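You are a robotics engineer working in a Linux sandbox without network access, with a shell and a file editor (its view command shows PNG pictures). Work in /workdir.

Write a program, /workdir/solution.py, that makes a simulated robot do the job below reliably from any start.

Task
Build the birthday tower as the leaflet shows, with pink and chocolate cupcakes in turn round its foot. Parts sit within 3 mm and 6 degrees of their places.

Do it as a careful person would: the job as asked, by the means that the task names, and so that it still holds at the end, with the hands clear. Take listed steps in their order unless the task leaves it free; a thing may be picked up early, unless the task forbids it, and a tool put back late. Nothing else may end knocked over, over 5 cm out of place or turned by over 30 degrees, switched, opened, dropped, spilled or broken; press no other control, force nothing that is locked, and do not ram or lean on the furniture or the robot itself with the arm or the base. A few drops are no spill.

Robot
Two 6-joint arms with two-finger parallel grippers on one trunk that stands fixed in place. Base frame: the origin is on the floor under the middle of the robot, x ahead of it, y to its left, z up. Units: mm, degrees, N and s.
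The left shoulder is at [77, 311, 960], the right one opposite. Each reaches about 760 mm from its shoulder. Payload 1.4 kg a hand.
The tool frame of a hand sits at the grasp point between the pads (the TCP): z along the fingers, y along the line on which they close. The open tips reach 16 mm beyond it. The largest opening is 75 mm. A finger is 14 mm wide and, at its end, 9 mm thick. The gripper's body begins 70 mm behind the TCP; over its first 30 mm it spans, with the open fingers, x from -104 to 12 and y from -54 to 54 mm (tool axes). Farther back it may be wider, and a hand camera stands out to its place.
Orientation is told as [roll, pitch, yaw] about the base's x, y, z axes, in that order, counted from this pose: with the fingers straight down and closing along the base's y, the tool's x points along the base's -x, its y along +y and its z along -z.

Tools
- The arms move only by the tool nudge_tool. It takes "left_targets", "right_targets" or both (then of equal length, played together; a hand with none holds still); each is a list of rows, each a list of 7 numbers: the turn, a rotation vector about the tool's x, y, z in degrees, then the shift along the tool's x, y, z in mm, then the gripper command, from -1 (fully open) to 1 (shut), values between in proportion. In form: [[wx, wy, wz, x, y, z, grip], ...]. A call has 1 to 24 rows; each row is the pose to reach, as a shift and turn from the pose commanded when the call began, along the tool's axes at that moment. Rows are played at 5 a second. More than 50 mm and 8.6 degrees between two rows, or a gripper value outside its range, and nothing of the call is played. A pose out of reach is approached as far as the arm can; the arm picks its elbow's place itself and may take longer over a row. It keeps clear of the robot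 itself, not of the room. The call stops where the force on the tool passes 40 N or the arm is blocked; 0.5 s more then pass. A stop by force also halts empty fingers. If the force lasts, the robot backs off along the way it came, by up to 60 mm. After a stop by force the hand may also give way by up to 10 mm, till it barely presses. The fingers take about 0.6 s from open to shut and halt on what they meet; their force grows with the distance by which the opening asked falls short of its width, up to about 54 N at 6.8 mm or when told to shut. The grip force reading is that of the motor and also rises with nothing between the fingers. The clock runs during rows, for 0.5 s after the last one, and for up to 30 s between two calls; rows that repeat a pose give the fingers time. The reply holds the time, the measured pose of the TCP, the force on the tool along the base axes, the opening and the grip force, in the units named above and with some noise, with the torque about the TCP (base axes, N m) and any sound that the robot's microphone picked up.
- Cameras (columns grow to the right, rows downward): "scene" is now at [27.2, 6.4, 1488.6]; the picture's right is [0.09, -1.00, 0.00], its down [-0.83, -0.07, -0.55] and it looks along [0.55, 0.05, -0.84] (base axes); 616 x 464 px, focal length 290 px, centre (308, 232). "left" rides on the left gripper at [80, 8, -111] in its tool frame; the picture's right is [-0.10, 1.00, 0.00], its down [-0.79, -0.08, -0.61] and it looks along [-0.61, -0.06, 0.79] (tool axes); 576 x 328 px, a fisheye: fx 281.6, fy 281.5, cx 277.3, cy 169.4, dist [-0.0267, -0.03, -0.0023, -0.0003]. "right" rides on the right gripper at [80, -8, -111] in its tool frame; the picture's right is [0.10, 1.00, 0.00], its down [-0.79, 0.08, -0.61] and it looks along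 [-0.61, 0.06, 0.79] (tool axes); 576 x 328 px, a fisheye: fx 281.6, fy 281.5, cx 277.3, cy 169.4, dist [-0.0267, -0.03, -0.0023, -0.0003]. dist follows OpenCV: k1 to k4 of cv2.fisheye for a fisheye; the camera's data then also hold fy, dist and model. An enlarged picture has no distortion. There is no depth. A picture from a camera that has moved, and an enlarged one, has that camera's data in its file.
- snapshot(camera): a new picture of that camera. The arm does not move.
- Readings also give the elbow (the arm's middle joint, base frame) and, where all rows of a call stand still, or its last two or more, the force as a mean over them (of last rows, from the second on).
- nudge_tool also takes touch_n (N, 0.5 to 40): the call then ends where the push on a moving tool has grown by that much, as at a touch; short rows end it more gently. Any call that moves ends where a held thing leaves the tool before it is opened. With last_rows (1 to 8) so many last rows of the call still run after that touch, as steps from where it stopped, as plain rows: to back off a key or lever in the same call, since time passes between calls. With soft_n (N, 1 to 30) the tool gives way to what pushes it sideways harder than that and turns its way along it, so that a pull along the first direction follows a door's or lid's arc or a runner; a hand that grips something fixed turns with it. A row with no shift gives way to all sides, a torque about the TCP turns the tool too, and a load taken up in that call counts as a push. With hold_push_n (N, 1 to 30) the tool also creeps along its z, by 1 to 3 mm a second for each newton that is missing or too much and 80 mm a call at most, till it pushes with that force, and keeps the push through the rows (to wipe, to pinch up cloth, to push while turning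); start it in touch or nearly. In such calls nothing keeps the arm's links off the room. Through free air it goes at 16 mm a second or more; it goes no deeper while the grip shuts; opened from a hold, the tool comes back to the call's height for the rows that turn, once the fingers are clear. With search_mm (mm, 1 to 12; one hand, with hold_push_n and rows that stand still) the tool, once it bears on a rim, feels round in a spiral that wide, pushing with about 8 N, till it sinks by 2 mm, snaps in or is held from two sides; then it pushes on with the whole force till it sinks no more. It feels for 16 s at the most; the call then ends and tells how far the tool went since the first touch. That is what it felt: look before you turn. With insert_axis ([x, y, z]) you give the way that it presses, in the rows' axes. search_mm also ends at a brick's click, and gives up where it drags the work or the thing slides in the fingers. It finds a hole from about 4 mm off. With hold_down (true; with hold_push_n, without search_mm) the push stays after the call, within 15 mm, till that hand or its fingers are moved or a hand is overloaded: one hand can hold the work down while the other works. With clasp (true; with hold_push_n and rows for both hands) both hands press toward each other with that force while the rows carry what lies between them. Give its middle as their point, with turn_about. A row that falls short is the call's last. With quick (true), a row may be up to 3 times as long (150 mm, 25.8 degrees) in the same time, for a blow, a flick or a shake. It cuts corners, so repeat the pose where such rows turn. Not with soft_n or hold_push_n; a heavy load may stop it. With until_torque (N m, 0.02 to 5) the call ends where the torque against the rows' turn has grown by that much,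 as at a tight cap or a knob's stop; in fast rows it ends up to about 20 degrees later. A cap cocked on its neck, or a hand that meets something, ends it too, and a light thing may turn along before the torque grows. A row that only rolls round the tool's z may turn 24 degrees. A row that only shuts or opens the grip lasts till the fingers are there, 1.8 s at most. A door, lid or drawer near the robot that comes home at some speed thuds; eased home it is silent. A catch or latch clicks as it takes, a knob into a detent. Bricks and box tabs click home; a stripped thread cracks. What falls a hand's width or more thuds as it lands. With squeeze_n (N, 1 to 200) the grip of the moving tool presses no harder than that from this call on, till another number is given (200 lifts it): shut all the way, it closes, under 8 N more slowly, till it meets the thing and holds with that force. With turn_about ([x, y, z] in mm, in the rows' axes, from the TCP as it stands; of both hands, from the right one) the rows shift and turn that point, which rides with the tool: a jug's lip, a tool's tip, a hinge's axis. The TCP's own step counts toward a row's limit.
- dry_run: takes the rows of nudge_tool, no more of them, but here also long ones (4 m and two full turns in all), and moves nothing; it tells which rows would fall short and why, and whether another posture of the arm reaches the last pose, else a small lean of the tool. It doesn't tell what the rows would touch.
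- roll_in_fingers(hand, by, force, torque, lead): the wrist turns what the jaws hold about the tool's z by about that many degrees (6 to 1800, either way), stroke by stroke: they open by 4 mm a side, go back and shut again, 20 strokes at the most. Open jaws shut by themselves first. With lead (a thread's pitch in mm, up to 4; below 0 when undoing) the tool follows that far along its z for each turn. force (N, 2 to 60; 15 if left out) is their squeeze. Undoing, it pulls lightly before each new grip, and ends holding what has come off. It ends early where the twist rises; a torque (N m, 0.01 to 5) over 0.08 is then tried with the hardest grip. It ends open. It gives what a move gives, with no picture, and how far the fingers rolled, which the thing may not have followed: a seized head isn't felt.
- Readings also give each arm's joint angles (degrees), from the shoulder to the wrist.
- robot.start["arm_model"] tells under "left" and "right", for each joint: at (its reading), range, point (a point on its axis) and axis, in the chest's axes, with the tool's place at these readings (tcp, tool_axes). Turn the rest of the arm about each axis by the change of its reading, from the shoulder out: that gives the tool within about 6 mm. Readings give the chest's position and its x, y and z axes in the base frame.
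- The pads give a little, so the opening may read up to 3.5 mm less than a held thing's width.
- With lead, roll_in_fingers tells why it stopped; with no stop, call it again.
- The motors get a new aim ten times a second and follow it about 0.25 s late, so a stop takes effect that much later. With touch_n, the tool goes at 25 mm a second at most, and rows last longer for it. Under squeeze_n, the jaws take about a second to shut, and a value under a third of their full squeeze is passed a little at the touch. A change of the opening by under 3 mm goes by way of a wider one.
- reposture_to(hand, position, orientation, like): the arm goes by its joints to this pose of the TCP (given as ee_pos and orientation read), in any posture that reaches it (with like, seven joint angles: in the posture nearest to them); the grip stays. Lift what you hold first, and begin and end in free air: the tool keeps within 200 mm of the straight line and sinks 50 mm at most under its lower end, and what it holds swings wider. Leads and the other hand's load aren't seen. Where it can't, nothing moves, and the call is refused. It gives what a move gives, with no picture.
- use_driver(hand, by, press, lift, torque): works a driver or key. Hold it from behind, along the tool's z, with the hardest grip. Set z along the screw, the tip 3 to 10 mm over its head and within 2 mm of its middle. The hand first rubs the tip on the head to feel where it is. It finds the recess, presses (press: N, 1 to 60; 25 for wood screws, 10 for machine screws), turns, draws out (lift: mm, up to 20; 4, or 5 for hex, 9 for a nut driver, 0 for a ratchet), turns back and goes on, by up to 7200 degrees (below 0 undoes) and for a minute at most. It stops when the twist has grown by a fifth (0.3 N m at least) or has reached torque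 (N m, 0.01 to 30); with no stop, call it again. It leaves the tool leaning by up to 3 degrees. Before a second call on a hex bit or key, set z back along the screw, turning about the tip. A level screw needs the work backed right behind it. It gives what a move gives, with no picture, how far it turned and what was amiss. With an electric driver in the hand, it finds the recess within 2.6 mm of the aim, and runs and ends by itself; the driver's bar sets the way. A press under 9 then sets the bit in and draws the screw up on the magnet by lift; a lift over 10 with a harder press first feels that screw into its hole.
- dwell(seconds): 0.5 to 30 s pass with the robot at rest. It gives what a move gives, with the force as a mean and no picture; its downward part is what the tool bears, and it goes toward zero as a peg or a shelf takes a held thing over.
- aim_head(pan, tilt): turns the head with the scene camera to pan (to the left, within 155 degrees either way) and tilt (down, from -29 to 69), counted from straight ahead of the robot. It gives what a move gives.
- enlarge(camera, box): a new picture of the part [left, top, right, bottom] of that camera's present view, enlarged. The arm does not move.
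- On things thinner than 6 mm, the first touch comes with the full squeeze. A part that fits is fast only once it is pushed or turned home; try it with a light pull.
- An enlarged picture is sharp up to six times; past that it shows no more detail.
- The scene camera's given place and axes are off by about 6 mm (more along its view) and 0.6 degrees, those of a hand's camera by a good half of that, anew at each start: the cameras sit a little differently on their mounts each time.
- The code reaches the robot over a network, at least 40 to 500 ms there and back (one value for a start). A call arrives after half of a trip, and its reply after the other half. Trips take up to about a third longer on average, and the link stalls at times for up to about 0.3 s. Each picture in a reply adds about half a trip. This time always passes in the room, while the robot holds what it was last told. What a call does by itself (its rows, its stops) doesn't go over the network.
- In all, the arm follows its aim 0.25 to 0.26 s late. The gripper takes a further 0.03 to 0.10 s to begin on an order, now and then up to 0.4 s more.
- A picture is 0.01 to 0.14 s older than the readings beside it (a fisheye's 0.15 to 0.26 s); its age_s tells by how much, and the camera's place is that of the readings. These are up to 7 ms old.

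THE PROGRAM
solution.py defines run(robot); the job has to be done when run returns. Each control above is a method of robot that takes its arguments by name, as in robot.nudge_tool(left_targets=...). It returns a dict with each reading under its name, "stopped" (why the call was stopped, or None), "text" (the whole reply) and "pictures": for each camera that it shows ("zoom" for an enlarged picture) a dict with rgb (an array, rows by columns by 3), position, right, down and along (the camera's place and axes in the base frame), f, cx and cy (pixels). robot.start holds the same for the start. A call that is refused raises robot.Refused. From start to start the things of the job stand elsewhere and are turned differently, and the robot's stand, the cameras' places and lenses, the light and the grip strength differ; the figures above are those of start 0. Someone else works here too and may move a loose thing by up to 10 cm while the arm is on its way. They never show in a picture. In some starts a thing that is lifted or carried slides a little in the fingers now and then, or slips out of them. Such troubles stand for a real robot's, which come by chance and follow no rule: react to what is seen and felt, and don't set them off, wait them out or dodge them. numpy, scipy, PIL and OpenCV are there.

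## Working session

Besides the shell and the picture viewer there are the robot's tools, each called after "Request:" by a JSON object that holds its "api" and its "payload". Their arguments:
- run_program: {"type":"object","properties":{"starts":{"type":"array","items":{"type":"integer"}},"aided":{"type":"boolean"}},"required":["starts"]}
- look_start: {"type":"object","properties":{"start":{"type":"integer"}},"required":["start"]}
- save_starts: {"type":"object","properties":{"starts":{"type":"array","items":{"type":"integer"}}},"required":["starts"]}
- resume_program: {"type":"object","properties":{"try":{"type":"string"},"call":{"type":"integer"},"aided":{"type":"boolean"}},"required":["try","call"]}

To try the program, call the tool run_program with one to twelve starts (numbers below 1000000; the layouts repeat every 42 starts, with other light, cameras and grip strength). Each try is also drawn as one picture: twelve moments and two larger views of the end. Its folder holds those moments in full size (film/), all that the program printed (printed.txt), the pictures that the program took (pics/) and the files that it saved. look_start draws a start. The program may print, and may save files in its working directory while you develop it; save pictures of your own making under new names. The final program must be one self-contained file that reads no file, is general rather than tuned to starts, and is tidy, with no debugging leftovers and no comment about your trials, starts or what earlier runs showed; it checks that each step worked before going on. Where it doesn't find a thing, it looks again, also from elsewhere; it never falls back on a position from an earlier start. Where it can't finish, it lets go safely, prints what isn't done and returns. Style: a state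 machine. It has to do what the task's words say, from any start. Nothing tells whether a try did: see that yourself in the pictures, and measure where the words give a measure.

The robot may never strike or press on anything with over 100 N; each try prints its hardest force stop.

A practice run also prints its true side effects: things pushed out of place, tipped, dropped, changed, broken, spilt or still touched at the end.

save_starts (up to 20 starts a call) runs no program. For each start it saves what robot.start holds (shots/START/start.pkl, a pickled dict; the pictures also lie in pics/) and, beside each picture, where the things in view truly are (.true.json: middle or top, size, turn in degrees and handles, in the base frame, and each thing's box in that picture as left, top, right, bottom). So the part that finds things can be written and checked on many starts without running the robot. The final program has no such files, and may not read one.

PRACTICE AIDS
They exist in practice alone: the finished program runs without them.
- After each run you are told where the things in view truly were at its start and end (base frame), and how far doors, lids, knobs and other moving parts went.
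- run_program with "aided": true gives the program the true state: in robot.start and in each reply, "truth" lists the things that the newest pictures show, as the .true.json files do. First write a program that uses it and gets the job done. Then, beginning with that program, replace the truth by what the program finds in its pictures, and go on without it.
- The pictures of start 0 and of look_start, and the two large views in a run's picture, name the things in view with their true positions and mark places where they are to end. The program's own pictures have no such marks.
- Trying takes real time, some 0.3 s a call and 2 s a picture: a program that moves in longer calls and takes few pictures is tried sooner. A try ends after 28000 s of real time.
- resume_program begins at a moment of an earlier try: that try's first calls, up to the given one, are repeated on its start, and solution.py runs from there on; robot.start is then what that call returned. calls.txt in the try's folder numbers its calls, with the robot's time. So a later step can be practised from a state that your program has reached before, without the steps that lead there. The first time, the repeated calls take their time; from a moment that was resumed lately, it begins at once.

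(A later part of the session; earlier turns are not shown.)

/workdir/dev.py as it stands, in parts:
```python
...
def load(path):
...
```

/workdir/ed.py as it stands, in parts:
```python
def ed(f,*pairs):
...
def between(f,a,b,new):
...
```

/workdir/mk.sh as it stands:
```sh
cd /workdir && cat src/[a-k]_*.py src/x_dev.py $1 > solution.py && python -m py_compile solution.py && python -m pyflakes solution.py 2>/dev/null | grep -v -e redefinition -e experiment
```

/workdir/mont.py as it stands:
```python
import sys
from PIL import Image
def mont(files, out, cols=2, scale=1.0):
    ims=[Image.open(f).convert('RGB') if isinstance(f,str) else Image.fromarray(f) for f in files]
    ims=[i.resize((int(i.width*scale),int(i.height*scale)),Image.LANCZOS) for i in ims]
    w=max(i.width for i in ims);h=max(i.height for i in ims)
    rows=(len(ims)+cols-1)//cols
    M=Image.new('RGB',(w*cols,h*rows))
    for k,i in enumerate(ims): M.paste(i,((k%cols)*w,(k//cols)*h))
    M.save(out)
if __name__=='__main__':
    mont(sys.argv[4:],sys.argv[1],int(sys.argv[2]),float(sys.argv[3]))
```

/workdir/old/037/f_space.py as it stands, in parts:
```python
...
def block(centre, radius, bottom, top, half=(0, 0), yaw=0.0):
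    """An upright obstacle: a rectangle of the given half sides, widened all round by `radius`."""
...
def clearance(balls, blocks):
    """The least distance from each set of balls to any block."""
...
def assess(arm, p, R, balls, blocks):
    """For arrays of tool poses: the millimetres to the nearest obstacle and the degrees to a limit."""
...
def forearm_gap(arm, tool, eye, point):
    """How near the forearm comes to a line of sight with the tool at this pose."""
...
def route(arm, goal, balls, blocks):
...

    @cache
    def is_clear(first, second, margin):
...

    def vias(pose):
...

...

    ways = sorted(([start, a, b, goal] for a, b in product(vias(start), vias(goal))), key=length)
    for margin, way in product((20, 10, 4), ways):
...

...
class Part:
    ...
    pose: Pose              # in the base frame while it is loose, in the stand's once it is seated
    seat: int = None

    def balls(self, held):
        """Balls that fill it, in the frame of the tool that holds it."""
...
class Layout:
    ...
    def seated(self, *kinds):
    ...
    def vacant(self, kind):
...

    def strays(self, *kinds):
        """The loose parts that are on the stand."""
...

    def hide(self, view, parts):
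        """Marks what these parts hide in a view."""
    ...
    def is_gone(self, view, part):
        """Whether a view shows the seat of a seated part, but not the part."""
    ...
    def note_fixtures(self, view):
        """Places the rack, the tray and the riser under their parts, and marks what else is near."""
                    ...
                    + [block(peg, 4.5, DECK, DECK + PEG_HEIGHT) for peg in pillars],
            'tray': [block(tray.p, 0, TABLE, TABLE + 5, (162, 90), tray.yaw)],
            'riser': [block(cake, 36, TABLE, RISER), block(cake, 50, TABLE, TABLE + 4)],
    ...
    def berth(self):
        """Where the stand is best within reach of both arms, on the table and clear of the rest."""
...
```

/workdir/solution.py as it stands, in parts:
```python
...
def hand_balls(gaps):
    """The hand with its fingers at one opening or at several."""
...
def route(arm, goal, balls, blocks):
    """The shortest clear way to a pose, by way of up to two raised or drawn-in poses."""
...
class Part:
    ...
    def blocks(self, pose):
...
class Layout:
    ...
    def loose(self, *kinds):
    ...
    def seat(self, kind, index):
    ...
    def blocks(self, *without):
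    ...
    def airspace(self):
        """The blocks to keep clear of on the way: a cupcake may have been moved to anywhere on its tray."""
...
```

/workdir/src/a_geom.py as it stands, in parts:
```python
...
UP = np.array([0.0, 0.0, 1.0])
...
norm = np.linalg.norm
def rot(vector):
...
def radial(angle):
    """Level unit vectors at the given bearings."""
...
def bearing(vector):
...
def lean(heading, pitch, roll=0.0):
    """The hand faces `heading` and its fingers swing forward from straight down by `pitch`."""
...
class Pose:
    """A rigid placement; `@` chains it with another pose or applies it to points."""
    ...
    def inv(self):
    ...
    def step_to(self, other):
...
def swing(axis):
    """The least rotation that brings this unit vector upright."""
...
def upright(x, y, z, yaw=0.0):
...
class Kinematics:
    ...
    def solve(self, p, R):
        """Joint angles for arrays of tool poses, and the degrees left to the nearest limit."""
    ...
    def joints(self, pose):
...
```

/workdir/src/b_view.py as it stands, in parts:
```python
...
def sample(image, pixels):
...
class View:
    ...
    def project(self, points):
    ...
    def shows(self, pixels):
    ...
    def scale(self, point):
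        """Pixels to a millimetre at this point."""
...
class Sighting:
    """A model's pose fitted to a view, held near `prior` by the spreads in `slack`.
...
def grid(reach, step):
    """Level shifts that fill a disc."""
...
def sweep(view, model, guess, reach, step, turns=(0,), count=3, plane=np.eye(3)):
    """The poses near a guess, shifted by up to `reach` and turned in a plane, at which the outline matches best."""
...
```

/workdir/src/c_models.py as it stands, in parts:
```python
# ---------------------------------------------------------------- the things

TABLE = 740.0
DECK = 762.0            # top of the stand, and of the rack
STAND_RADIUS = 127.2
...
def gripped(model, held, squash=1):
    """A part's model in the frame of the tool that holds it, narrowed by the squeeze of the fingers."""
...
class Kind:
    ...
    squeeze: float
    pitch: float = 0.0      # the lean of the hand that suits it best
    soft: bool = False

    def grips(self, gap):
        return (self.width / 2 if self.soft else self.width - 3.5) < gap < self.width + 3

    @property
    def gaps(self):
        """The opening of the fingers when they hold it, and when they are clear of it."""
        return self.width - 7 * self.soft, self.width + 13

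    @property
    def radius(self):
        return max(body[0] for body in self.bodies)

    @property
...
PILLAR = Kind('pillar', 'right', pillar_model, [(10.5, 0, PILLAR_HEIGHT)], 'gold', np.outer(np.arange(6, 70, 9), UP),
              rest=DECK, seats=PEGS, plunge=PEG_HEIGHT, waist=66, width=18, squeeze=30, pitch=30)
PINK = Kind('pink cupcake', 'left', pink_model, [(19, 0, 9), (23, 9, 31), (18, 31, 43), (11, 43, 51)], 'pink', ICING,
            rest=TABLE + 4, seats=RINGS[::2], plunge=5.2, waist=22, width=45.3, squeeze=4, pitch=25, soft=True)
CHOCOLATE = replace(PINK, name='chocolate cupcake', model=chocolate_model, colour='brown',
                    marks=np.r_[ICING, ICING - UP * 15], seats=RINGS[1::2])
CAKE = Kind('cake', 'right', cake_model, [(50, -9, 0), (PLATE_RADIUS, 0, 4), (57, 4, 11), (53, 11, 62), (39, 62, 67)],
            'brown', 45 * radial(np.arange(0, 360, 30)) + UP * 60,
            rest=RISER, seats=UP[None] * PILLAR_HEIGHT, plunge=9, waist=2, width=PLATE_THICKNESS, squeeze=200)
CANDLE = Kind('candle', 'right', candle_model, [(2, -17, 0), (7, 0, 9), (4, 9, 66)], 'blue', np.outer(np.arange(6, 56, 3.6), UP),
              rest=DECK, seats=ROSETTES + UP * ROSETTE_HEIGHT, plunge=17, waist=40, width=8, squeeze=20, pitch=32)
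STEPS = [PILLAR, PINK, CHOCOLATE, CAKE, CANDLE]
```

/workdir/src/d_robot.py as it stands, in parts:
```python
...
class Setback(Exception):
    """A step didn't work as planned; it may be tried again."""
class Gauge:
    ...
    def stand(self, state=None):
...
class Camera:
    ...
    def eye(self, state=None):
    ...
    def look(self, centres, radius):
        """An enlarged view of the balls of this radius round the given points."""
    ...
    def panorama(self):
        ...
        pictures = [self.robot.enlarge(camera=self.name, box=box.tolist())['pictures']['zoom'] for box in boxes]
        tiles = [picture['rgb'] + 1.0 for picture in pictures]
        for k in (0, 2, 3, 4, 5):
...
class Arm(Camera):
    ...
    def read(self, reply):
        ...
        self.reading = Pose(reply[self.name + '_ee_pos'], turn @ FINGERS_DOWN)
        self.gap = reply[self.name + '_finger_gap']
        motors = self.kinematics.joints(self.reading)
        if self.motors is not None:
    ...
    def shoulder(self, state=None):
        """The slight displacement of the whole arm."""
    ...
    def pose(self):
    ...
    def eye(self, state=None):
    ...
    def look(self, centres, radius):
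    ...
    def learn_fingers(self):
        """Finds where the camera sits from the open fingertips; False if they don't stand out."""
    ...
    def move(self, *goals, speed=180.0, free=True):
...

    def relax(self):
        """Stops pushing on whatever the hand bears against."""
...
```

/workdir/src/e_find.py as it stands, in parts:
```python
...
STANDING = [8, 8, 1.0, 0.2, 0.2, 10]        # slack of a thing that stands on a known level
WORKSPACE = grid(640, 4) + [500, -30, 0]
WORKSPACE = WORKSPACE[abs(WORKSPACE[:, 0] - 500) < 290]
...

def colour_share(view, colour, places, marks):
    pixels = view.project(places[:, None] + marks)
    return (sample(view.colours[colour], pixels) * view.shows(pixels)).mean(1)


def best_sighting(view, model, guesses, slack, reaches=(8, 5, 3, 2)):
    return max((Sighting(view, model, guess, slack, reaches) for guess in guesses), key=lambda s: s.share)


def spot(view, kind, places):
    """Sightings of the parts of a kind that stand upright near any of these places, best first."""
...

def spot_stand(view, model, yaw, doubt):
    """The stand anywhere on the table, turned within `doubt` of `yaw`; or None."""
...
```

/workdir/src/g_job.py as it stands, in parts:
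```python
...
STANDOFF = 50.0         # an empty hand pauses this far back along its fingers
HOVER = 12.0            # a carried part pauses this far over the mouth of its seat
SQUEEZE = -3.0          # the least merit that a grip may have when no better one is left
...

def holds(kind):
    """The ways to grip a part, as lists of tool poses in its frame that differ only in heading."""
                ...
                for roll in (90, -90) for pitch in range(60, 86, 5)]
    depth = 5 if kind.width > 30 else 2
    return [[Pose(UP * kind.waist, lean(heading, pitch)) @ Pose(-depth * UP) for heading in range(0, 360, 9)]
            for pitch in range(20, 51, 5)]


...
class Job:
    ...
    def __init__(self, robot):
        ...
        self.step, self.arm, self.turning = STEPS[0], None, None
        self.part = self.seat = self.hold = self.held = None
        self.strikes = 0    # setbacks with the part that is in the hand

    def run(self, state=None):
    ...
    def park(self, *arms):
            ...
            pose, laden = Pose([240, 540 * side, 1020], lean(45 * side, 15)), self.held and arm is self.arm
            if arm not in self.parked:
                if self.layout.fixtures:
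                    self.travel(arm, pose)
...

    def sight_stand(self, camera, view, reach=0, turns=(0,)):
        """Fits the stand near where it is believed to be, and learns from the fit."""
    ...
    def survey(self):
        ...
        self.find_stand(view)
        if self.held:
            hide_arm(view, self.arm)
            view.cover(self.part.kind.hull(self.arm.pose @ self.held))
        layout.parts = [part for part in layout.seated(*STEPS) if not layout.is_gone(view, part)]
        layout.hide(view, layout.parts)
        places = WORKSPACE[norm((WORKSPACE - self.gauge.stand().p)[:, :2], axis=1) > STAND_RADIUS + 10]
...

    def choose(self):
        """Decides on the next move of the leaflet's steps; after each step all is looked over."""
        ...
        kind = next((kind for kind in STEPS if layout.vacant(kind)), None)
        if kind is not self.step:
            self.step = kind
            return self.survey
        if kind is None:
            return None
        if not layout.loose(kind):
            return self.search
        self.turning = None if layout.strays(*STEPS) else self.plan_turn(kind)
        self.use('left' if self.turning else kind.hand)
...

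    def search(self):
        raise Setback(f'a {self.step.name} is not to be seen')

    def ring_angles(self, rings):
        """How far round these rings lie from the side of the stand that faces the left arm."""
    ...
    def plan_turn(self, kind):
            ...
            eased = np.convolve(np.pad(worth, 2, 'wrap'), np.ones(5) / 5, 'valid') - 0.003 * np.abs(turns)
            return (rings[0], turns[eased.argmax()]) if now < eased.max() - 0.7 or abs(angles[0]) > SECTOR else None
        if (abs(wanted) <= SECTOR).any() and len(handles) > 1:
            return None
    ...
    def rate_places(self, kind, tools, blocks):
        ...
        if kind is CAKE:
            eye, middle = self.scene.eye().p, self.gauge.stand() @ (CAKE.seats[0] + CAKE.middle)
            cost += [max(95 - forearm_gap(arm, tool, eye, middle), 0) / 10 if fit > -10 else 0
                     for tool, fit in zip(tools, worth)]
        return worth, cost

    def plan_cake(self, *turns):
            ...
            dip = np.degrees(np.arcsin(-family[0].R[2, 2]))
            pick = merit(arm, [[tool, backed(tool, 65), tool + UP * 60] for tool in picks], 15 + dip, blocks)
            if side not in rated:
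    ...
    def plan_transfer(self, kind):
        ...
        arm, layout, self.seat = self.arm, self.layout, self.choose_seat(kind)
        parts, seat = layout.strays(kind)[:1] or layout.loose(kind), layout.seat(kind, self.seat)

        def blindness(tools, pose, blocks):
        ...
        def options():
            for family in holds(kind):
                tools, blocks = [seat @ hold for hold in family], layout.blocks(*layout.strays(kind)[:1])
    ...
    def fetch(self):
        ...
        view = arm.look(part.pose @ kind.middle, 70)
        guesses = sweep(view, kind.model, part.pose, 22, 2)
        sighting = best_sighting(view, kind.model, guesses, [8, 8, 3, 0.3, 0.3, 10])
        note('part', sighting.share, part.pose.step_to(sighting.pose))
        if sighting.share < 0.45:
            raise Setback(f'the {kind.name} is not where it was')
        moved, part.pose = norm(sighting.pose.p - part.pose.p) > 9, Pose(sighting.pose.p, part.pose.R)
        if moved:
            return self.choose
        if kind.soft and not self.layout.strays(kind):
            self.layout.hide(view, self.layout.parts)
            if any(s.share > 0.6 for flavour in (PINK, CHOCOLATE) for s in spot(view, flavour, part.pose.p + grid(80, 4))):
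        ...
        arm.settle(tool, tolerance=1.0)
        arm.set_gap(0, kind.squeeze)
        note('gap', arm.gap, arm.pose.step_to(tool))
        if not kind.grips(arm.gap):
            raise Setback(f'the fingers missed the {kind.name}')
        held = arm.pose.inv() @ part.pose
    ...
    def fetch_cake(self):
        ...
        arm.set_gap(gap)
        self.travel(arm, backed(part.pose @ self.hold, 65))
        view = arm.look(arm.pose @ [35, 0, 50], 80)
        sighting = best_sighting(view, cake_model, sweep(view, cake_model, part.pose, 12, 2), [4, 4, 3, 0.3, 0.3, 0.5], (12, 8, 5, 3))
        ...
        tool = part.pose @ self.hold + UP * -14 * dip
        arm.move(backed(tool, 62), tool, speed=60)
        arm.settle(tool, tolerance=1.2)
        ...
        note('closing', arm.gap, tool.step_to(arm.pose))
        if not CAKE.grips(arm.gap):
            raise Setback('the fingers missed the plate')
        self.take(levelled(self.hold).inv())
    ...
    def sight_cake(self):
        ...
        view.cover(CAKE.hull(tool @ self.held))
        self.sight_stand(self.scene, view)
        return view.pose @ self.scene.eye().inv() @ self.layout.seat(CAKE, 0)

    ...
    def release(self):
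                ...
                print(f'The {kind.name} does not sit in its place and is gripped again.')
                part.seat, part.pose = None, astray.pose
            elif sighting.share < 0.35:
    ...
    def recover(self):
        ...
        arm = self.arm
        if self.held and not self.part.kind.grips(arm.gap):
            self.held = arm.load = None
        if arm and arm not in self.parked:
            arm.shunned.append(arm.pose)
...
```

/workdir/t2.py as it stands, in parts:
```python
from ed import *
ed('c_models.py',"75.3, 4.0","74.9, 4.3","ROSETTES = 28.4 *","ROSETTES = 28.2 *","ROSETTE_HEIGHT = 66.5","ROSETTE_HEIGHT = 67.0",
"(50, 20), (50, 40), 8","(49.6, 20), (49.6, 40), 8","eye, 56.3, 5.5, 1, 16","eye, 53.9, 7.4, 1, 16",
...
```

View /workdir/runs/042_start13/film.png

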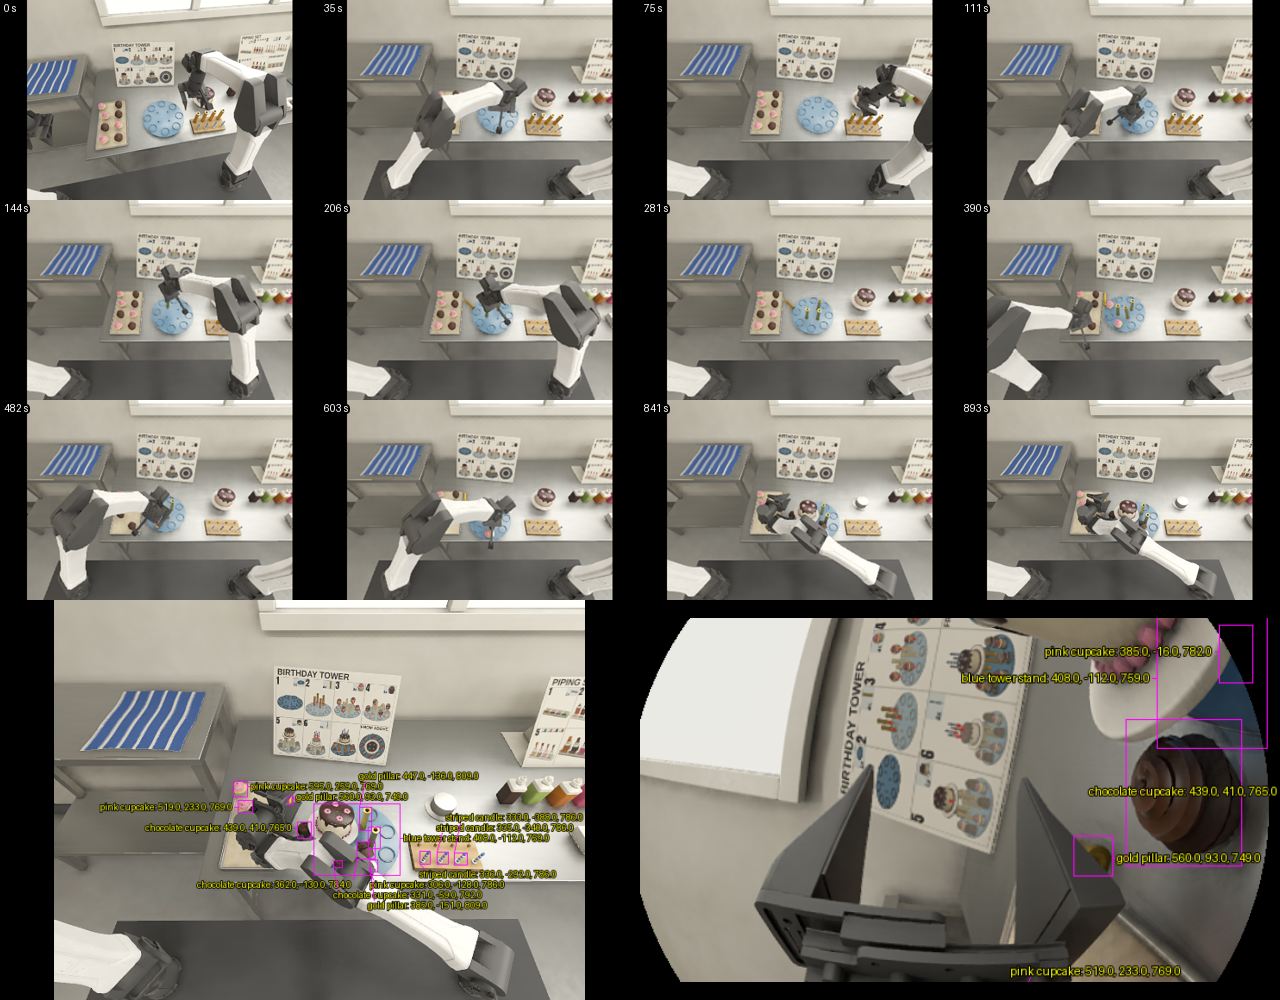

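```bash
cd /workdir; export OMP_NUM_THREADS=1; cat > tmp/c1.py <<'E'
import sys;sys.path.insert(0,'/workdir')
from devlib import *
def place_of(j,hold,turn):
    arm=j.arms['right'];st=j.gauge.stand();seat=upright(*(st.p+CAKE.seats[0]),st.yaw+turn)
    tools=[seat@upright(0,0,0,y)@levelled(hold) for y in range(0,360,90)]
    w,c=j.rate_places(CAKE,tools,j.layout.blocks(j.layout.loose(CAKE)[0]));b=(w-c+3*np.minimum(w,0)).argmax()
    return w[b],c[b],arm.solve(tools[b].p,tools[b].R)[0]
for run in sys.argv[1:]:
    S=pickle.load(open(f'/workdir/runs/{run}/states.pkl','rb'))
    c=next((c for c in sorted(S) if S[c][-1][0]=='fetch_cake'),None) or max(c for c in S if S[c][-1][0]=='turn')
    j,n=restore(run,c,None,-1);arm=j.arms['right'];part=j.layout.loose(CAKE)[0]
    turns=list(range(-45,45,15));t=time.time();P=j.plan_cake(*turns)
    print(run,c,'cake',part.pose.p[:2].round(),'stand',j.gauge.stand().p[:2].round(),'%.1fs'%(time.time()-t))
    for turn,(worth,both,hold) in zip(turns,P):
        tool=part.pose@hold;w,cc,q=place_of(j,hold,turn)
        print('  %3d worth %.1f both %.1f dip %.0f'%(turn,worth,both,np.degrees(np.arcsin(-hold.R[2,2]))),'pick',arm.solve(tool.p,tool.R)[0].round().astype(int),'place %.1f %.1f'%(w,cc),q.round().astype(int))
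E
python3 tmp/c1.py 037_start13 037_start2 037_start1 037_start14 037_start15 037_start16 037_start17 037_start5 037_start10
```

```text
037_start13 371 cake [ 530. -403.] stand [437. -65.] 0.3s
  -45 worth 1.9 both 5.6 dip 20 pick [  8  54 127 -68 115 -80] place 3.3 1.1 [ 57  65  97 -68 166 -87]
  -30 worth 2.5 both 5.6 dip 15 pick [ 11  60 114 -63 133 -75] place 3.3 1.1 [ 57  65  97 -68 166 -87]
  -15 worth 2.3 both 5.6 dip 15 pick [ 12  64  99 -43 147 -65] place 3.3 1.1 [ 57  65  97 -68 166 -87]
    0 worth 1.7 both 5.2 dip 15 pick [ 10  73  67   3 161 -38] place 4.2 1.2 [ 57  66  91 -64 170 -86]
   15 worth 1.3 both 5.1 dip 20 pick [-36  57 112 -50  47  69] place 2.9 0.9 [  6  62 109 -80  25  90]
   30 worth 1.5 both 5.1 dip 20 pick [-34  54 125 -66  62  78] place 2.9 0.9 [  6  62 109 -80  25  90]
037_start2 727 cake [ 565. -218.] stand [445.  34.] 0.3s
  -45 worth 2.5 both 7.0 dip 25 pick [ -5  50 129 -63  84  88] place 4.0 1.7 [ 21  80  61 -54   9  93]
  -30 worth 2.4 both 7.0 dip 25 pick [  2  48 136 -67 104  97] place 4.0 1.7 [ 21  80  61 -54   9  93]
  -15 worth 2.1 both 4.1 dip 10 pick [-12  66 110 -73  52  82] place 1.8 0.6 [ 19  62 106 -78  43  91]
    0 worth 1.6 both 8.0 dip 30 pick [ 30  69  64  15 143 -38] place 8.0 0.6 [ 65  61 106 -76 138 -89]
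   15 worth 3.2 both 6.3 dip 15 pick [-12  62 111 -63  53  79] place 4.7 1.2 [ 20  77  69 -57  14  92]
   30 worth 3.1 both 7.0 dip 20 pick [-10  56 120 -63  66  81] place 4.0 1.7 [ 21  80  61 -54   9  93]
037_start1 391 cake [ 536. -320.] stand [445. -11.] 0.3s
  -45 worth 3.5 both 8.0 dip 20 pick [ 18  55 128 -70 113 -80] place 6.1 0.8 [ 61  62 106 -76 146 -88]
  -30 worth 2.6 both 7.7 dip 25 pick [ 20  53 115 -45 127 -69] place 6.1 0.8 [ 61  62 106 -76 146 -88]
  -15 worth 4.4 both 6.6 dip 10 pick [-27  66 110 -68  41  78] place 4.7 0.7 [ 12  62 109 -80  37  91]
    0 worth 4.3 both 6.5 dip 10 pick [-27  65 114 -74  46  80] place 6.1 0.9 [ 12  66  98 -74  27  91]
   15 worth 3.7 both 6.0 dip 10 pick [-27  65 114 -74  46  80] place 4.0 1.2 [ 14  73  81 -63  14  91]
   30 worth 2.8 both 8.0 dip 25 pick [ 12  49 137 -70  94 -88] place 6.1 0.8 [ 61  62 106 -76 146 -88]
037_start14 393 cake [ 598. -200.] stand [501.  25.] 0.3s
  -45 worth 0.6 both 5.7 dip 30 pick [  4  49 122 -49 104  99] place 4.1 0.9 [ 15  78  67 -55  26  91]
  -30 worth -1.2 both 2.9 dip 25 pick [ -7  59 101 -41  63  77] place 1.8 0.2 [ 19  61 113 -83  70  91]
  -15 worth -1.0 both 2.9 dip 25 pick [ -4  55 114 -52  80  85] place 1.8 0.2 [ 19  61 113 -83  70  91]
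    0 worth 2.7 both 8.0 dip 25 pick [ -7  59 101 -41  63  77] place 6.4 0.8 [ 15  72  82 -63  36  91]
   15 worth 2.8 both 8.0 dip 25 pick [ -4  55 114 -52  80  85] place 6.4 0.8 [ 15  72  82 -63  36  91]
   30 worth 2.7 both 7.7 dip 25 pick [  0  53 120 -57  92  91] place 6.2 0.9 [ 15  74  75 -59  31  91]
037_start15 380 cake [ 543. -267.] stand [433. -16.] 0.3s
  -45 worth 2.1 both 6.4 dip 25 pick [ -4  49 139 -71 103  96] place 4.1 0.8 [ 12  64 105 -78  31  91]
  -30 worth 0.6 both 5.0 dip 25 pick [  1  48 141 -69 117 104] place 2.9 0.9 [ 12  65 100 -75  26  91]
  -15 worth 2.6 both 4.9 dip 10 pick [-20  69  99 -59  35  75] place 3.4 0.7 [ 12  62 110 -82  36  91]
    0 worth 4.2 both 6.4 dip 10 pick [-20  67 109 -70  45  80] place 4.1 0.8 [ 12  64 105 -78  31  91]
   15 worth 2.8 both 6.4 dip 20 pick [-17  56 123 -65  64  80] place 4.1 0.8 [ 12  64 105 -78  31  91]
   30 worth 2.2 both 6.4 dip 25 pick [-12  50 132 -67  83  87] place 4.1 0.8 [ 12  64 105 -78  31  91]
037_start16 369 cake [ 610. -374.] stand [ 460. -112.] 0.3s
  -45 worth 0.6 both 5.6 dip 25 pick [ 12  71  69  -7 140 -56] place 3.3 1.6 [ 51  65  95 -66 169 -86]
  -30 worth -0.2 both 4.9 dip 20 pick [ 12  81  49   5 150 -49] place 2.8 1.5 [ 51  63 100 -71 165 -87]
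  -15 worth 1.3 both 3.7 dip 10 pick [-29  77  74 -41  33  74] place 1.6 1.1 [  0  65  98 -73  14  91]
    0 worth 0.8 both 3.3 dip 10 pick [-29  75  81 -48  38  77] place 0.1 1.3 [  2  70  87 -69   5  93]
   15 worth -0.2 both 3.6 dip 20 pick [-26  61 104 -51  61  78] place 1.7 1.2 [  1  67  92 -71   9  92]
   30 worth 0.7 both 5.6 dip 25 pick [ 12  62  91 -30 127 -68] place 3.3 1.6 [ 51  65  95 -66 169 -86]
037_start17 478 cake [ 585. -228.] stand [471.   5.] 0.3s
  -45 worth 1.7 both 6.0 dip 20 pick [-12  61 103 -49  57  76] place 1.0 2.3 [ 15  83  54 -47   9  90]
  -30 worth 1.1 both 6.0 dip 25 pick [ -9  54 115 -52  75  82] place 1.0 2.3 [ 15  83  54 -47   9  90]
  -15 worth 1.1 both 6.0 dip 25 pick [ -3  52 124 -60  93  91] place 1.0 2.3 [ 15  83  54 -47   9  90]
    0 worth 2.6 both 4.0 dip 5 pick [-14  77  84 -62  38  83] place 1.8 0.7 [ 13  65  97 -72  37  90]
   15 worth 2.6 both 5.2 dip 10 pick [-14  77  72 -38  29  71] place 3.3 1.3 [ 15  79  63 -52  14  90]
   30 worth 3.1 both 6.0 dip 10 pick [-14  73  86 -52  39  77] place 1.0 2.3 [ 15  83  54 -47   9  90]
037_start5 371 cake [ 569. -200.] stand [453.  10.] 0.4s
  -45 worth 2.6 both 8.0 dip 25 pick [  7  49 132 -63 113 102] place 6.2 0.9 [ 14  68  90 -68  27  90]
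  -30 worth -0.1 both 4.4 dip 25 pick [  7  49 132 -63 113 102] place 1.8 1.2 [ 16  76  70 -57  13  91]
  -15 worth 3.9 both 6.0 dip 10 pick [-11  68 102 -66  49  81] place 4.0 0.7 [ 14  64 102 -75  37  90]
    0 worth 4.7 both 6.9 dip 10 pick [-11  68 102 -66  49  81] place 4.1 1.0 [ 15  70  84 -64  22  90]
   15 worth 2.9 both 6.4 dip 20 pick [ -6  56 120 -65  74  84] place 6.2 0.9 [ 14  68  90 -68  27  90]
   30 worth 2.8 both 8.0 dip 25 pick [  0  50 128 -63  93  91] place 6.2 0.9 [ 14  68  90 -68  27  90]
037_start10 412 cake [ 549. -136.] stand [434.  73.] 0.3s
  -45 worth 1.0 both 5.4 dip 25 pick [  4  52 123 -59  81  86] place 3.3 1.2 [ 23  79  64 -54  19  91]
  -30 worth 0.9 both 5.4 dip 25 pick [ 10  50 130 -64 101  96] place 3.3 1.2 [ 23  79  64 -54  19  91]
  -15 worth 2.7 both 4.1 dip 5 pick [ -4  73  96 -72  44  85] place 0.4 0.5 [ 23  63 103 -76  49  91]
    0 worth 2.3 both 3.8 dip 5 pick [ -4  75  90 -67  38  84] place 1.7 0.9 [ 22  72  79 -62  28  91]
   15 worth 3.0 both 5.4 dip 10 pick [ -4  69  98 -62  45  80] place 3.3 1.2 [ 23  79  64 -54  19  91]
   30 worth 1.6 both 5.4 dip 20 pick [ -1  58 113 -58  63  80] place 3.3 1.2 [ 23  79  64 -54  19  91]
```

```bash
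cd /workdir; export OMP_NUM_THREADS=1; cat > tmp/c2.py <<'E'
import sys;sys.path.insert(0,'/workdir')
from devlib import *
for run,c in (('037_start13',380),('037_start13',383),('037_start13',418)):
  for k in (1,2,3):
    j,n=restore(run,c,None,-1);arm=j.arm;L=j.layout
    part=j.part;pose=arm.pose+UP*-21;part.seat=0;part.pose=j.gauge.stand().inv()@pose@j.held;L.parts.append(part);j.held=None
    for _ in range(k):pose=withdrawn(pose,CAKE)
    q,room=arm.solve(pose.p,pose.R);arm.motors+=q-arm.joints();arm.gap=17
    goal=Pose([240,-540,1020],lean(-45,15));t=time.time()
    try:w=[p.p.round() for p in route(arm,goal,hand_balls(17),L.airspace())]
    except Setback as e:w=e
    print(run,c,k,q.round(),room.round(1),pose.p.round(),w,'%.1fs'%(time.time()-t))
E
python3 tmp/c2.py
```

```text
037_start13 380 1 [ 57.  70.  82. -57. 170. -85.] 7.6 [475.  22. 863.] [array([475.,  22., 963.]), array([ 240., -540., 1020.]), array([ 240., -540., 1020.])] 0.6s
037_start13 380 2 [ 58.  74.  72. -51. 171. -85.] 7.1 [485.  45. 863.] [array([446.,  14., 963.]), array([ 240., -540., 1020.]), array([ 240., -540., 1020.])] 0.2s
037_start13 380 3 [ 58.  79.  59. -44. 171. -84.] 6.7 [495.  68. 864.] [array([457.,  36., 964.]), array([ 240., -540., 1020.]), array([ 240., -540., 1020.])] 0.2s
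037_start13 383 1 [ 56.  74.  74. -55. 174. -90.] 4.2 [482.  22. 859.] the right arm finds no clear way 0.5s
037_start13 383 2 [ 57.  79.  63. -48. 174. -90.] 4.0 [494.  44. 858.] the right arm finds no clear way 0.5s
037_start13 383 3 [ 57.  86.  47. -39. 174. -89.] 3.7 [505.  66. 857.] the right arm finds no clear way 0.4s
037_start13 418 1 [ 60.  63. 100. -71. 159. -88.] 16.6 [450.  25. 861.] [array([450.,  25., 961.]), array([ 240., -540., 1020.]), array([ 240., -540., 1020.])] 0.7s
037_start13 418 2 [ 61.  66.  92. -66. 160. -88.] 18.2 [454.  50. 861.] [array([417.,  17., 961.]), array([ 240., -540., 1020.]), array([ 240., -540., 1020.])] 0.2s
037_start13 418 3 [ 62.  69.  84. -61. 161. -88.] 17.2 [458.  75. 861.] [array([422.,  41., 961.]), array([ 240., -540., 1020.]), array([ 240., -540., 1020.])] 0.2s
```

```bash
cd /workdir; export OMP_NUM_THREADS=1; cat ed.py; python3 - <<'E'
from ed import *
# --- kinds
ed('c_models.py',
"""    pitch: float = 0.0      # the lean of the hand that suits it best
    soft: bool = False

    def grips(self, gap):
        return (self.width / 2 if self.soft else self.width - 3.5) < gap < self.width + 3
""","""    pitch: float = 0.0      # the lean of the hand that suits it best
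    fallen: tuple = None    # the tilt of its axis and the height of its origin when it lies on its side
    soft: bool = False

    @property
    def pinch(self):
        \"\"\"The opening asked for in gripping it; a soft thing is never squeezed narrower than this.\"\"\"
        return 0.76 * self.width * self.soft

    @property
    def lying(self):
        \"\"\"Its pose on its side, with the middle of its colour over the origin.\"\"\"
        turn = rot([0, self.fallen[0], 0])
        return Pose([-(turn @ self.marks.mean(0))[0], 0, self.fallen[1]], turn)
""",
"squeeze=30, pitch=30)","squeeze=30, pitch=30, fallen=(90, 10.45))",
"squeeze=4, pitch=25, soft=True)","squeeze=4, pitch=25,\n            fallen=(76.6, 16.8), soft=True)",
"squeeze=20, pitch=32)","squeeze=20, pitch=32,\n              fallen=(94, 7.7))")
# --- arm
ed('d_robot.py',
"        self.gap = reply[self.name + '_finger_gap']\n","        self.gap, self.squeeze = reply[self.name + '_finger_gap'], reply[self.name + '_grasp_force']\n",
"tiles = [picture['rgb'] + 1.0 for picture in pictures]","tiles = [picture['rgb'].astype(np.float32) + 1 for picture in pictures]",
"    def relax(self):","""    def grips(self, kind):
        \"\"\"Whether the shut fingers have a part of this kind between them.\"\"\"
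        if kind.soft:
            return self.gap < kind.width + 3 and (self.gap > kind.pinch + 1.5 or self.squeeze > 1.2)
        return -3.5 < self.gap - kind.width < 3

    def relax(self):""")
# --- finding
between('e_find.py',"def colour_share","def best_sighting",'''def colour_share(view, colour, places, marks):
    """For each place, the share of these points round it that show the colour."""
    return np.mean([sample(view.colours[colour], pixels) * view.shows(pixels)
                    for mark in marks for pixels in [view.project(places + mark)]], 0)


''')
between('e_find.py',"def spot(","def spot_stand",'''def distinct(view, kind, sightings):
    """The good sightings, best first, less those that are the same thing seen in another way."""
    kept, pixels = [], []
    for sighting in sorted(sightings, key=lambda s: -s.share):
        middle = sighting.pose @ kind.middle
        apart = max(1.3 * kind.radius, 16) * view.scale(middle)
        if sighting.share > 0.5 and all(norm(view.project(middle) - pixel) > apart for pixel in pixels):
            kept.append(sighting)
            pixels.append(view.project(middle))
    return kept


def spot(view, kind, places, fallen=False):
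    """Sightings of the parts of a kind that stand, or lie, near any of these places."""
    posture, ring = kind.lying if fallen else Pose(), radial(np.arange(0, 360, 30))
    turns = range(0, 360, 12) if fallen else range(0, 90, 9) if kind is CAKE else (0,)
    marks = posture @ kind.marks.mean(0) + kind.radius / 3 * ring if fallen else kind.marks
    scores = colour_share(view, kind.colour, places, marks)
    places, scores = places[scores > 0.2], scores[scores > 0.2]
    scores -= colour_share(view, kind.colour, places, UP * (posture @ kind.middle) + (1.5 * kind.radius + 8) * ring)
    found, model = [], gripped(kind.model, posture)
    for index in peaks(places, scores, 0.15, max(kind.radius, 12), 4 + 4 * len(kind.seats)):
        guesses = sweep(view, model, Pose(places[index]), 9 + 0.25 * kind.radius, 2, turns, 2)
        found.append(best_sighting(view, model, guesses, LEANING if fallen else STANDING))
        found[-1].pose = found[-1].pose @ posture
    return distinct(view, kind, found)


''')
ed('e_find.py',"WORKSPACE = grid","LEANING = [8, 8, 2.0, 3, 3, 10]             # and of one that has come down anyhow\nWORKSPACE = grid")
# --- space
between('f_space.py',"    ways = sorted(","# ------",'''    def by_joints(way):
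        joints = np.linspace(*(arm.solve(pose.p, pose.R)[0] for pose in way[1:3]), 6)[1:-1]
        return [*way[:2], *(arm.shoulder() @ arm.kinematics.tool(q) for q in joints), *way[2:]]

    ways = sorted(([start, a, b, goal] for a, b in product(vias(start), vias(goal))), key=length)
    for margin, shape in ((20, list), (10, list), (10, by_joints), (4, list), (4, by_joints), (1.5, list)):
        for way in ways:
            if is_clear(*way[:2], margin) and is_clear(*way[2:], margin):
                way = shape(way)
                if all(is_clear(*leg, margin) for leg in zip(way[1:-2], way[2:])):
                    return way[1:]
    arm.shunned.append(goal)
    raise Setback(f'the {arm.name} arm finds no clear way')


''')
ed('f_space.py',"    seat: int = None\n","    seat: int = None\n    upset: bool = False     # it has come down somewhere by accident\n",
"    def strays(self, *kinds):","""    def missing(self, kind):
        return len(self.vacant(kind)) - len(self.loose(kind))

    def strays(self, *kinds):""",
"    def hide(self, view, parts):",'''    def floor(self):
        """Points all over the surfaces on which a part may come down."""
        places, stand = WORKSPACE + UP * TABLE, block(self.gauge.stand().p, STAND_RADIUS, TABLE, DECK)
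        balls = np.c_[places + UP * 2, np.zeros(len(places))][:, None]
        for top in (self.fixtures['tray'][0], self.fixtures['rack'][0], stand):
            places[clearance(balls, [top]) < 0, 2] = top[-1]
        places = places[clearance(balls, self.fixtures['leaflet']) > 0]
        return np.concatenate([places, *(self.pose(cake) @ (grid(48, 4) + UP * 63) for cake in self.seated(CAKE))])

    def hide(self, view, parts):''',
"block(tray.p, 0, TABLE, TABLE + 5,","block(tray.p, 0, TABLE, TABLE + 4.5,")
# --- job
ed('g_job.py',
"HOVER = 12.0 ","CAKE_STANDOFF = 72.0\nHOVER = 12.0 ",
"def holds(kind):","def holds(kind, fallen=False):",
"""    depth = 5 if kind.width > 30 else 2
    return [[Pose(UP * kind.waist, lean(heading, pitch)) @ Pose(-depth * UP) for heading in range(0, 360, 9)]
            for pitch in range(20, 51, 5)]
""","""    depth = max(5 if kind.soft else 2, fallen * (17 - 0.9 * (kind.lying @ (UP * kind.waist))[2]))
    return [[Pose(UP * kind.waist, lean(heading, pitch)) @ Pose(-depth * UP) for heading in range(0, 360, 9)]
            for pitch in ([*range(50, 76, 5), *range(-55, -29, 5)] if fallen else range(20, 51, 5))]
""",
"""            if arm not in self.parked:
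                if self.layout.fixtures:""","""            if arm not in self.parked and not arm.load:
                if self.layout.fixtures:""",
"self.part = self.seat = self.hold = self.held = None\n","self.part = self.seat = self.hold = self.held = None\n        self.aligned = 0    # how often the stand was turned to suit the cake\n",
"""            return (rings[0], turns[eased.argmax()]) if now < eased.max() - 0.7 or abs(angles[0]) > SECTOR else None
""","""            self.aligned += 1
            if now < eased.max() - 0.7 * self.aligned or abs(angles[0]) > SECTOR:
                return rings[0], turns[eased.argmax()]
            return None
""",
"""            eye, middle = self.scene.eye().p, self.gauge.stand() @ (CAKE.seats[0] + CAKE.middle)
            cost += [max(95 - forearm_gap(arm, tool, eye, middle), 0) / 10 if fit > -10 else 0
                     for tool, fit in zip(tools, worth)]
""","""            eye, stand = self.scene.eye().p, self.gauge.stand().p
            for point, weight in ((stand + CAKE.seats[0] + CAKE.middle, 0.1), (stand, 0.03)):
                cost += [weight * max(95 - forearm_gap(arm, tool, eye, point), 0) if fit > -10 else 0
                         for tool, fit in zip(tools, worth)]
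""",
"backed(tool, 65), tool + UP * 60]","backed(tool, CAKE_STANDOFF), tool + UP * 60]",
"backed(part.pose @ self.hold, 65))","backed(part.pose @ self.hold, CAKE_STANDOFF))",
"arm.move(backed(tool, 62), tool, speed=60)","arm.move(backed(tool, CAKE_STANDOFF - 3), tool, speed=60)",
"view = arm.look(arm.pose @ [35, 0, 50], 80)","view = arm.look(arm.pose @ [35, 0, 55], 80)",
"        arm.set_gap(0, kind.squeeze)\n","        arm.set_gap(kind.pinch, kind.squeeze)\n",
"""        if not kind.grips(arm.gap):
            raise Setback(f'the fingers missed""","""        if not arm.grips(kind):
            raise Setback(f'the fingers missed""",
"""        if not CAKE.grips(arm.gap):
            raise Setback('the fingers missed""","""        if not arm.grips(CAKE):
            raise Setback('the fingers missed""",
"""        if not kind.grips(arm.gap):
            raise Setback(f'the {kind.name} slipped""","""        if not arm.grips(kind):
            raise Setback(f'the {kind.name} slipped""",
"""        if not CAKE.grips(arm.gap):
            raise Setback('the cake slipped""","""        if not arm.grips(CAKE):
            raise Setback('the cake slipped""",
"""        if self.held and not self.part.kind.grips(arm.gap):
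            self.held = arm.load = None
""","""        if self.held:
            arm.read(self.robot.dwell(seconds=1))
            if not arm.grips(self.part.kind):
                self.held = arm.load = None
""",
"""        self.sight_stand(self.scene, view)
        return view.pose""","""        for pillar in self.layout.seated(PILLAR):
            side = arm.look(self.gauge.stand().p + UP * 60, 110) if pillar is self.layout.seated(PILLAR)[0] else side
            sighting = Sighting(side, pillar_model, self.layout.pose(pillar), [3, 3, 2, 0.5, 0.5, 3], (12, 8, 5, 3, 2))
            note('pillar', sighting.share, self.layout.pose(pillar).step_to(sighting.pose))
        with suppress(Setback):
            self.sight_stand(self.scene, view)
        return view.pose""",
"part.seat, part.pose = None, astray.pose","part.seat, part.pose, part.upset = None, astray.pose, True",
"""        guesses = sweep(view, kind.model, part.pose, 22, 2)
        sighting = best_sighting(view, kind.model, guesses, [8, 8, 3, 0.3, 0.3, 10])
""","""        guesses = sweep(view, kind.model, part.pose, 22, 2, range(-15, 16, 5) if part.fallen else (0,))
        sighting = best_sighting(view, kind.model, guesses, LEANING if part.upset else [8, 8, 3, 0.3, 0.3, 10])
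""",
"""        moved, part.pose = norm(sighting.pose.p - part.pose.p) > 9, Pose(sighting.pose.p, part.pose.R)
        if moved:
            return self.choose
        if kind.soft and not self.layout.strays(kind):
""","""        seen = Pose(sighting.pose.p, part.pose.R @ swing(sighting.pose.R[:, 2] @ part.pose.R).T)
        moved, part.pose = norm(part.pose.step_to(seen)) > 9, seen
        if moved:
            return self.choose
        if kind.soft and not part.upset:
""")
ed('f_space.py',"    def balls(self, held):","""    @property
    def fallen(self):
        return self.pose.tilt > 45

    def balls(self, held):""")
between('g_job.py',"        layout.parts = [part for part in layout.seated","    def choose(self):",'''        layout.parts = [part for part in layout.parts if part.seat is None or not layout.is_gone(view, part)]
        upset = [kind for kind in STEPS if self.missing(kind) or any(part.upset for part in layout.loose(kind))]
        layout.parts = layout.seated(*STEPS)
        layout.hide(view, layout.parts)
        for kind in STEPS:
            self.find_loose(view, kind, kind in upset)
            if not layout.fixtures and self.missing(kind) and (self.strikes < 3 or not layout.loose(kind)):
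                raise Setback(f'a {kind.name} is not to be seen')
        if not layout.fixtures or len(layout.loose(*STEPS)) == PART_COUNT and not upset:
            layout.note_fixtures(view)
            self.berth = layout.berth()
        if self.held:
            return self.carry
        if not self.arms['right'].calibrated:
            return self.calibrate
        return self.search if self.step and self.missing(self.step) else self.choose

    def calibrate(self):
        """Shows the stand to a hand's camera from several sides, and from over the hand's parts."""
        arm = self.use(next(name for name, arm in self.arms.items() if not arm.calibrated))
        centre, side = self.gauge.stand().p, np.sign(arm.base[1])
        parts = np.mean([part.pose.p for part in self.layout.parts if part.kind.hand == arm.name], 0)
        ahead, across = bearing(centre - arm.base), bearing(centre - parts)
        views = [(ahead, 20, 910, 60), (ahead - 45 * side, 35, 880, 60), (ahead + 40 * side, 30, 890, 60),
                 (ahead, 20, 860, 190), (across, 20, 910, 230)]
        for index, view in enumerate(views):
            if self.face(arm, centre, *view):
                self.sight_stand(arm, arm.look(centre, 125), 24 if index else 48, (0,) if index else range(-6, 7, 3))
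            if not index and not arm.learn_fingers():
                raise Setback(f'the {arm.name} fingertips do not stand out')
        arm.calibrated = True
        note(self.gauge.state)
        return self.survey if self.arms['right'].calibrated else self.calibrate

    def search(self):
        """Looks with the hands' cameras where the head cannot see; ends the job if no part is left to go on with."""
        kind, stand = self.step, self.gauge.stand().p
        for name in sorted(self.arms, key=lambda name: name != kind.hand):
            side = np.sign(self.arms[name].base[1])
            for centre in stand + [[110, 50 * side, 0], [200, 280 * side, 0], [0, 280 * side, 0]]:
                if self.missing(kind) and self.face(self.use(name), centre, bearing(centre - self.arm.base), 5, 960, 170):
                    view = self.arm.look(centre, 260)
                    self.layout.hide(view, self.layout.parts)
                    self.find_loose(view, kind, True)
        return self.choose if self.layout.loose(kind) else None

''')
ed('g_job.py',"""        if kind is not self.step:
            self.step = kind
            return self.survey
        if kind is None:
            return None
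        if not layout.loose(kind):
            return self.search
""","""        if kind is not self.step or kind and not layout.loose(kind):
            self.step = kind
            return self.survey
        if kind is None:
            return None
""","""    def search(self):
        raise Setback(f'a {self.step.name} is not to be seen')

""","",
"    def sight_stand(self, camera",'''    def face(self, arm, centre, heading, pitch, height, distance):
        """Takes the hand to a clear pose like this one before a point; False if there is none."""
        side = np.sign(arm.base[1])
        poses = [Pose(centre * [1, 1, 0] + UP * (height + rise) - (distance + back) * radial(heading + twist),
                      lean(heading + twist, pitch))
                 for twist in (0, 15 * side, 30 * side) for back in range(0, 180, 20) for rise in (0, 30, 60)]
        clear, room = assess(arm, np.array([pose.p for pose in poses]), np.array([pose.R for pose in poses]),
                             hand_balls(arm.gap), self.layout.blocks())
        fit = np.flatnonzero((clear > 40) & (room > 8))
        if len(fit):
            self.travel(arm, poses[fit[0]])
        return len(fit) > 0

    # ---- looks

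    def missing(self, kind):
        """How many parts of a kind are neither seated, nor seen, nor in the hand."""
        return len(self.layout.vacant(kind)) - len(self.layout.loose(kind)) - bool(self.held and self.part.kind is kind)

    def find_loose(self, view, kind, upset):
        """Adds the missing parts that a view shows as they were laid out or, if need be, anywhere and anyhow."""
        layout, missing, fallen = self.layout, self.missing(kind), []
        places = WORKSPACE[norm((WORKSPACE - self.gauge.stand().p)[:, :2], axis=1) > STAND_RADIUS + 10]
        found = spot(view, kind, places + UP * kind.rest) if missing else []
        if missing and layout.fixtures and (upset or len(found) < missing):
            if kind is CAKE:
                fallen = spot(view, kind, np.r_[layout.floor() + UP * kind.plunge, layout.seat(kind, 0).p + grid(20, 4)])
            else:
                fallen = spot(view, kind, layout.floor()) + spot(view, kind, layout.floor(), fallen=True)
            note('fallen', *[(round(s.share, 2), s.pose.p.round().tolist(), round(s.pose.tilt)) for s in fallen])
        note('survey', kind.name, missing, *[(round(s.share, 2), s.pose.p.round().tolist()) for s in found])
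        for sighting in distinct(view, kind, found + fallen)[:missing]:
            pose = sighting.pose if sighting in fallen else upright(*sighting.pose.p[:2], kind.rest, sighting.pose.yaw)
            layout.parts.append(Part(kind, pose, upset=sighting in fallen))

    def sight_stand(self, camera''',
"""        parts, seat = layout.strays(kind)[:1] or layout.loose(kind), layout.seat(kind, self.seat)
""","""        fallen = [part for part in layout.loose(kind) if part.fallen]
        parts, seat = (layout.strays(kind) or fallen)[:1] or layout.loose(kind), layout.seat(kind, self.seat)
        if kind is PILLAR and parts[0].fallen and parts[0].pose.R[:, 2] @ (parts[0].pose.p - arm.base) < 0:
            parts[0].pose = parts[0].pose @ Pose(UP * kind.height, rot([180, 0, 0]))
""","            for family in holds(kind):","            for family in holds(kind, parts[0].fallen):")
ed('f_space.py',"""    def missing(self, kind):
        return len(self.vacant(kind)) - len(self.loose(kind))

""","")
ed('c_models.py',"STEPS = [PILLAR, PINK, CHOCOLATE, CAKE, CANDLE]\n","STEPS = [PILLAR, PINK, CHOCOLATE, CAKE, CANDLE]\nPART_COUNT = sum(len(kind.seats) for kind in STEPS)\n")
E
sh mk.sh; python3 tmp/c2.py | tail -6 | head -3
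```

```text
def ed(f,*pairs):
    p='/workdir/src/'+f;s=open(p).read()
    for a,b in zip(pairs[::2],pairs[1::2]):
        assert s.count(a)==1,(f,s.count(a),a)
        s=s.replace(a,b)
    open(p,'w').write(s)
def between(f,a,b,new):
    p='/workdir/src/'+f;s=open(p).read();i=s.index(a);j=s.index(b,i+1) if b else len(s)
    open(p,'w').write(s[:i]+new+s[j:])
037_start13 383 1 [ 56.  74.  74. -55. 174. -90.] 4.2 [482.  22. 859.] [array([482.,  22., 959.]), array([ 597., -139.,  994.]), array([ 615., -331., 1004.]), array([ 529., -492., 1001.]), array([ 381., -565., 1001.]), array([ 240., -540., 1020.]), array([ 240., -540., 1020.])] 0.3s
037_start13 383 2 [ 57.  79.  63. -48. 174. -90.] 4.0 [494.  44. 858.] [array([494.,  44., 958.]), array([ 613., -125.,  997.]), array([ 630., -326., 1009.]), array([ 539., -493., 1006.]), array([ 385., -568., 1004.]), array([ 240., -540., 1020.]), array([ 240., -540., 1020.])] 0.3s
037_start13 383 3 [ 57.  86.  47. -39. 174. -89.] 3.7 [505.  66. 857.] [array([505.,  66., 957.]), array([ 630., -111., 1000.]), array([ 647., -321., 1015.]), array([ 551., -494., 1013.]), array([ 390., -570., 1009.]), array([ 240., -540., 1020.]), array([ 240., -540., 1020.])] 0.3s
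```

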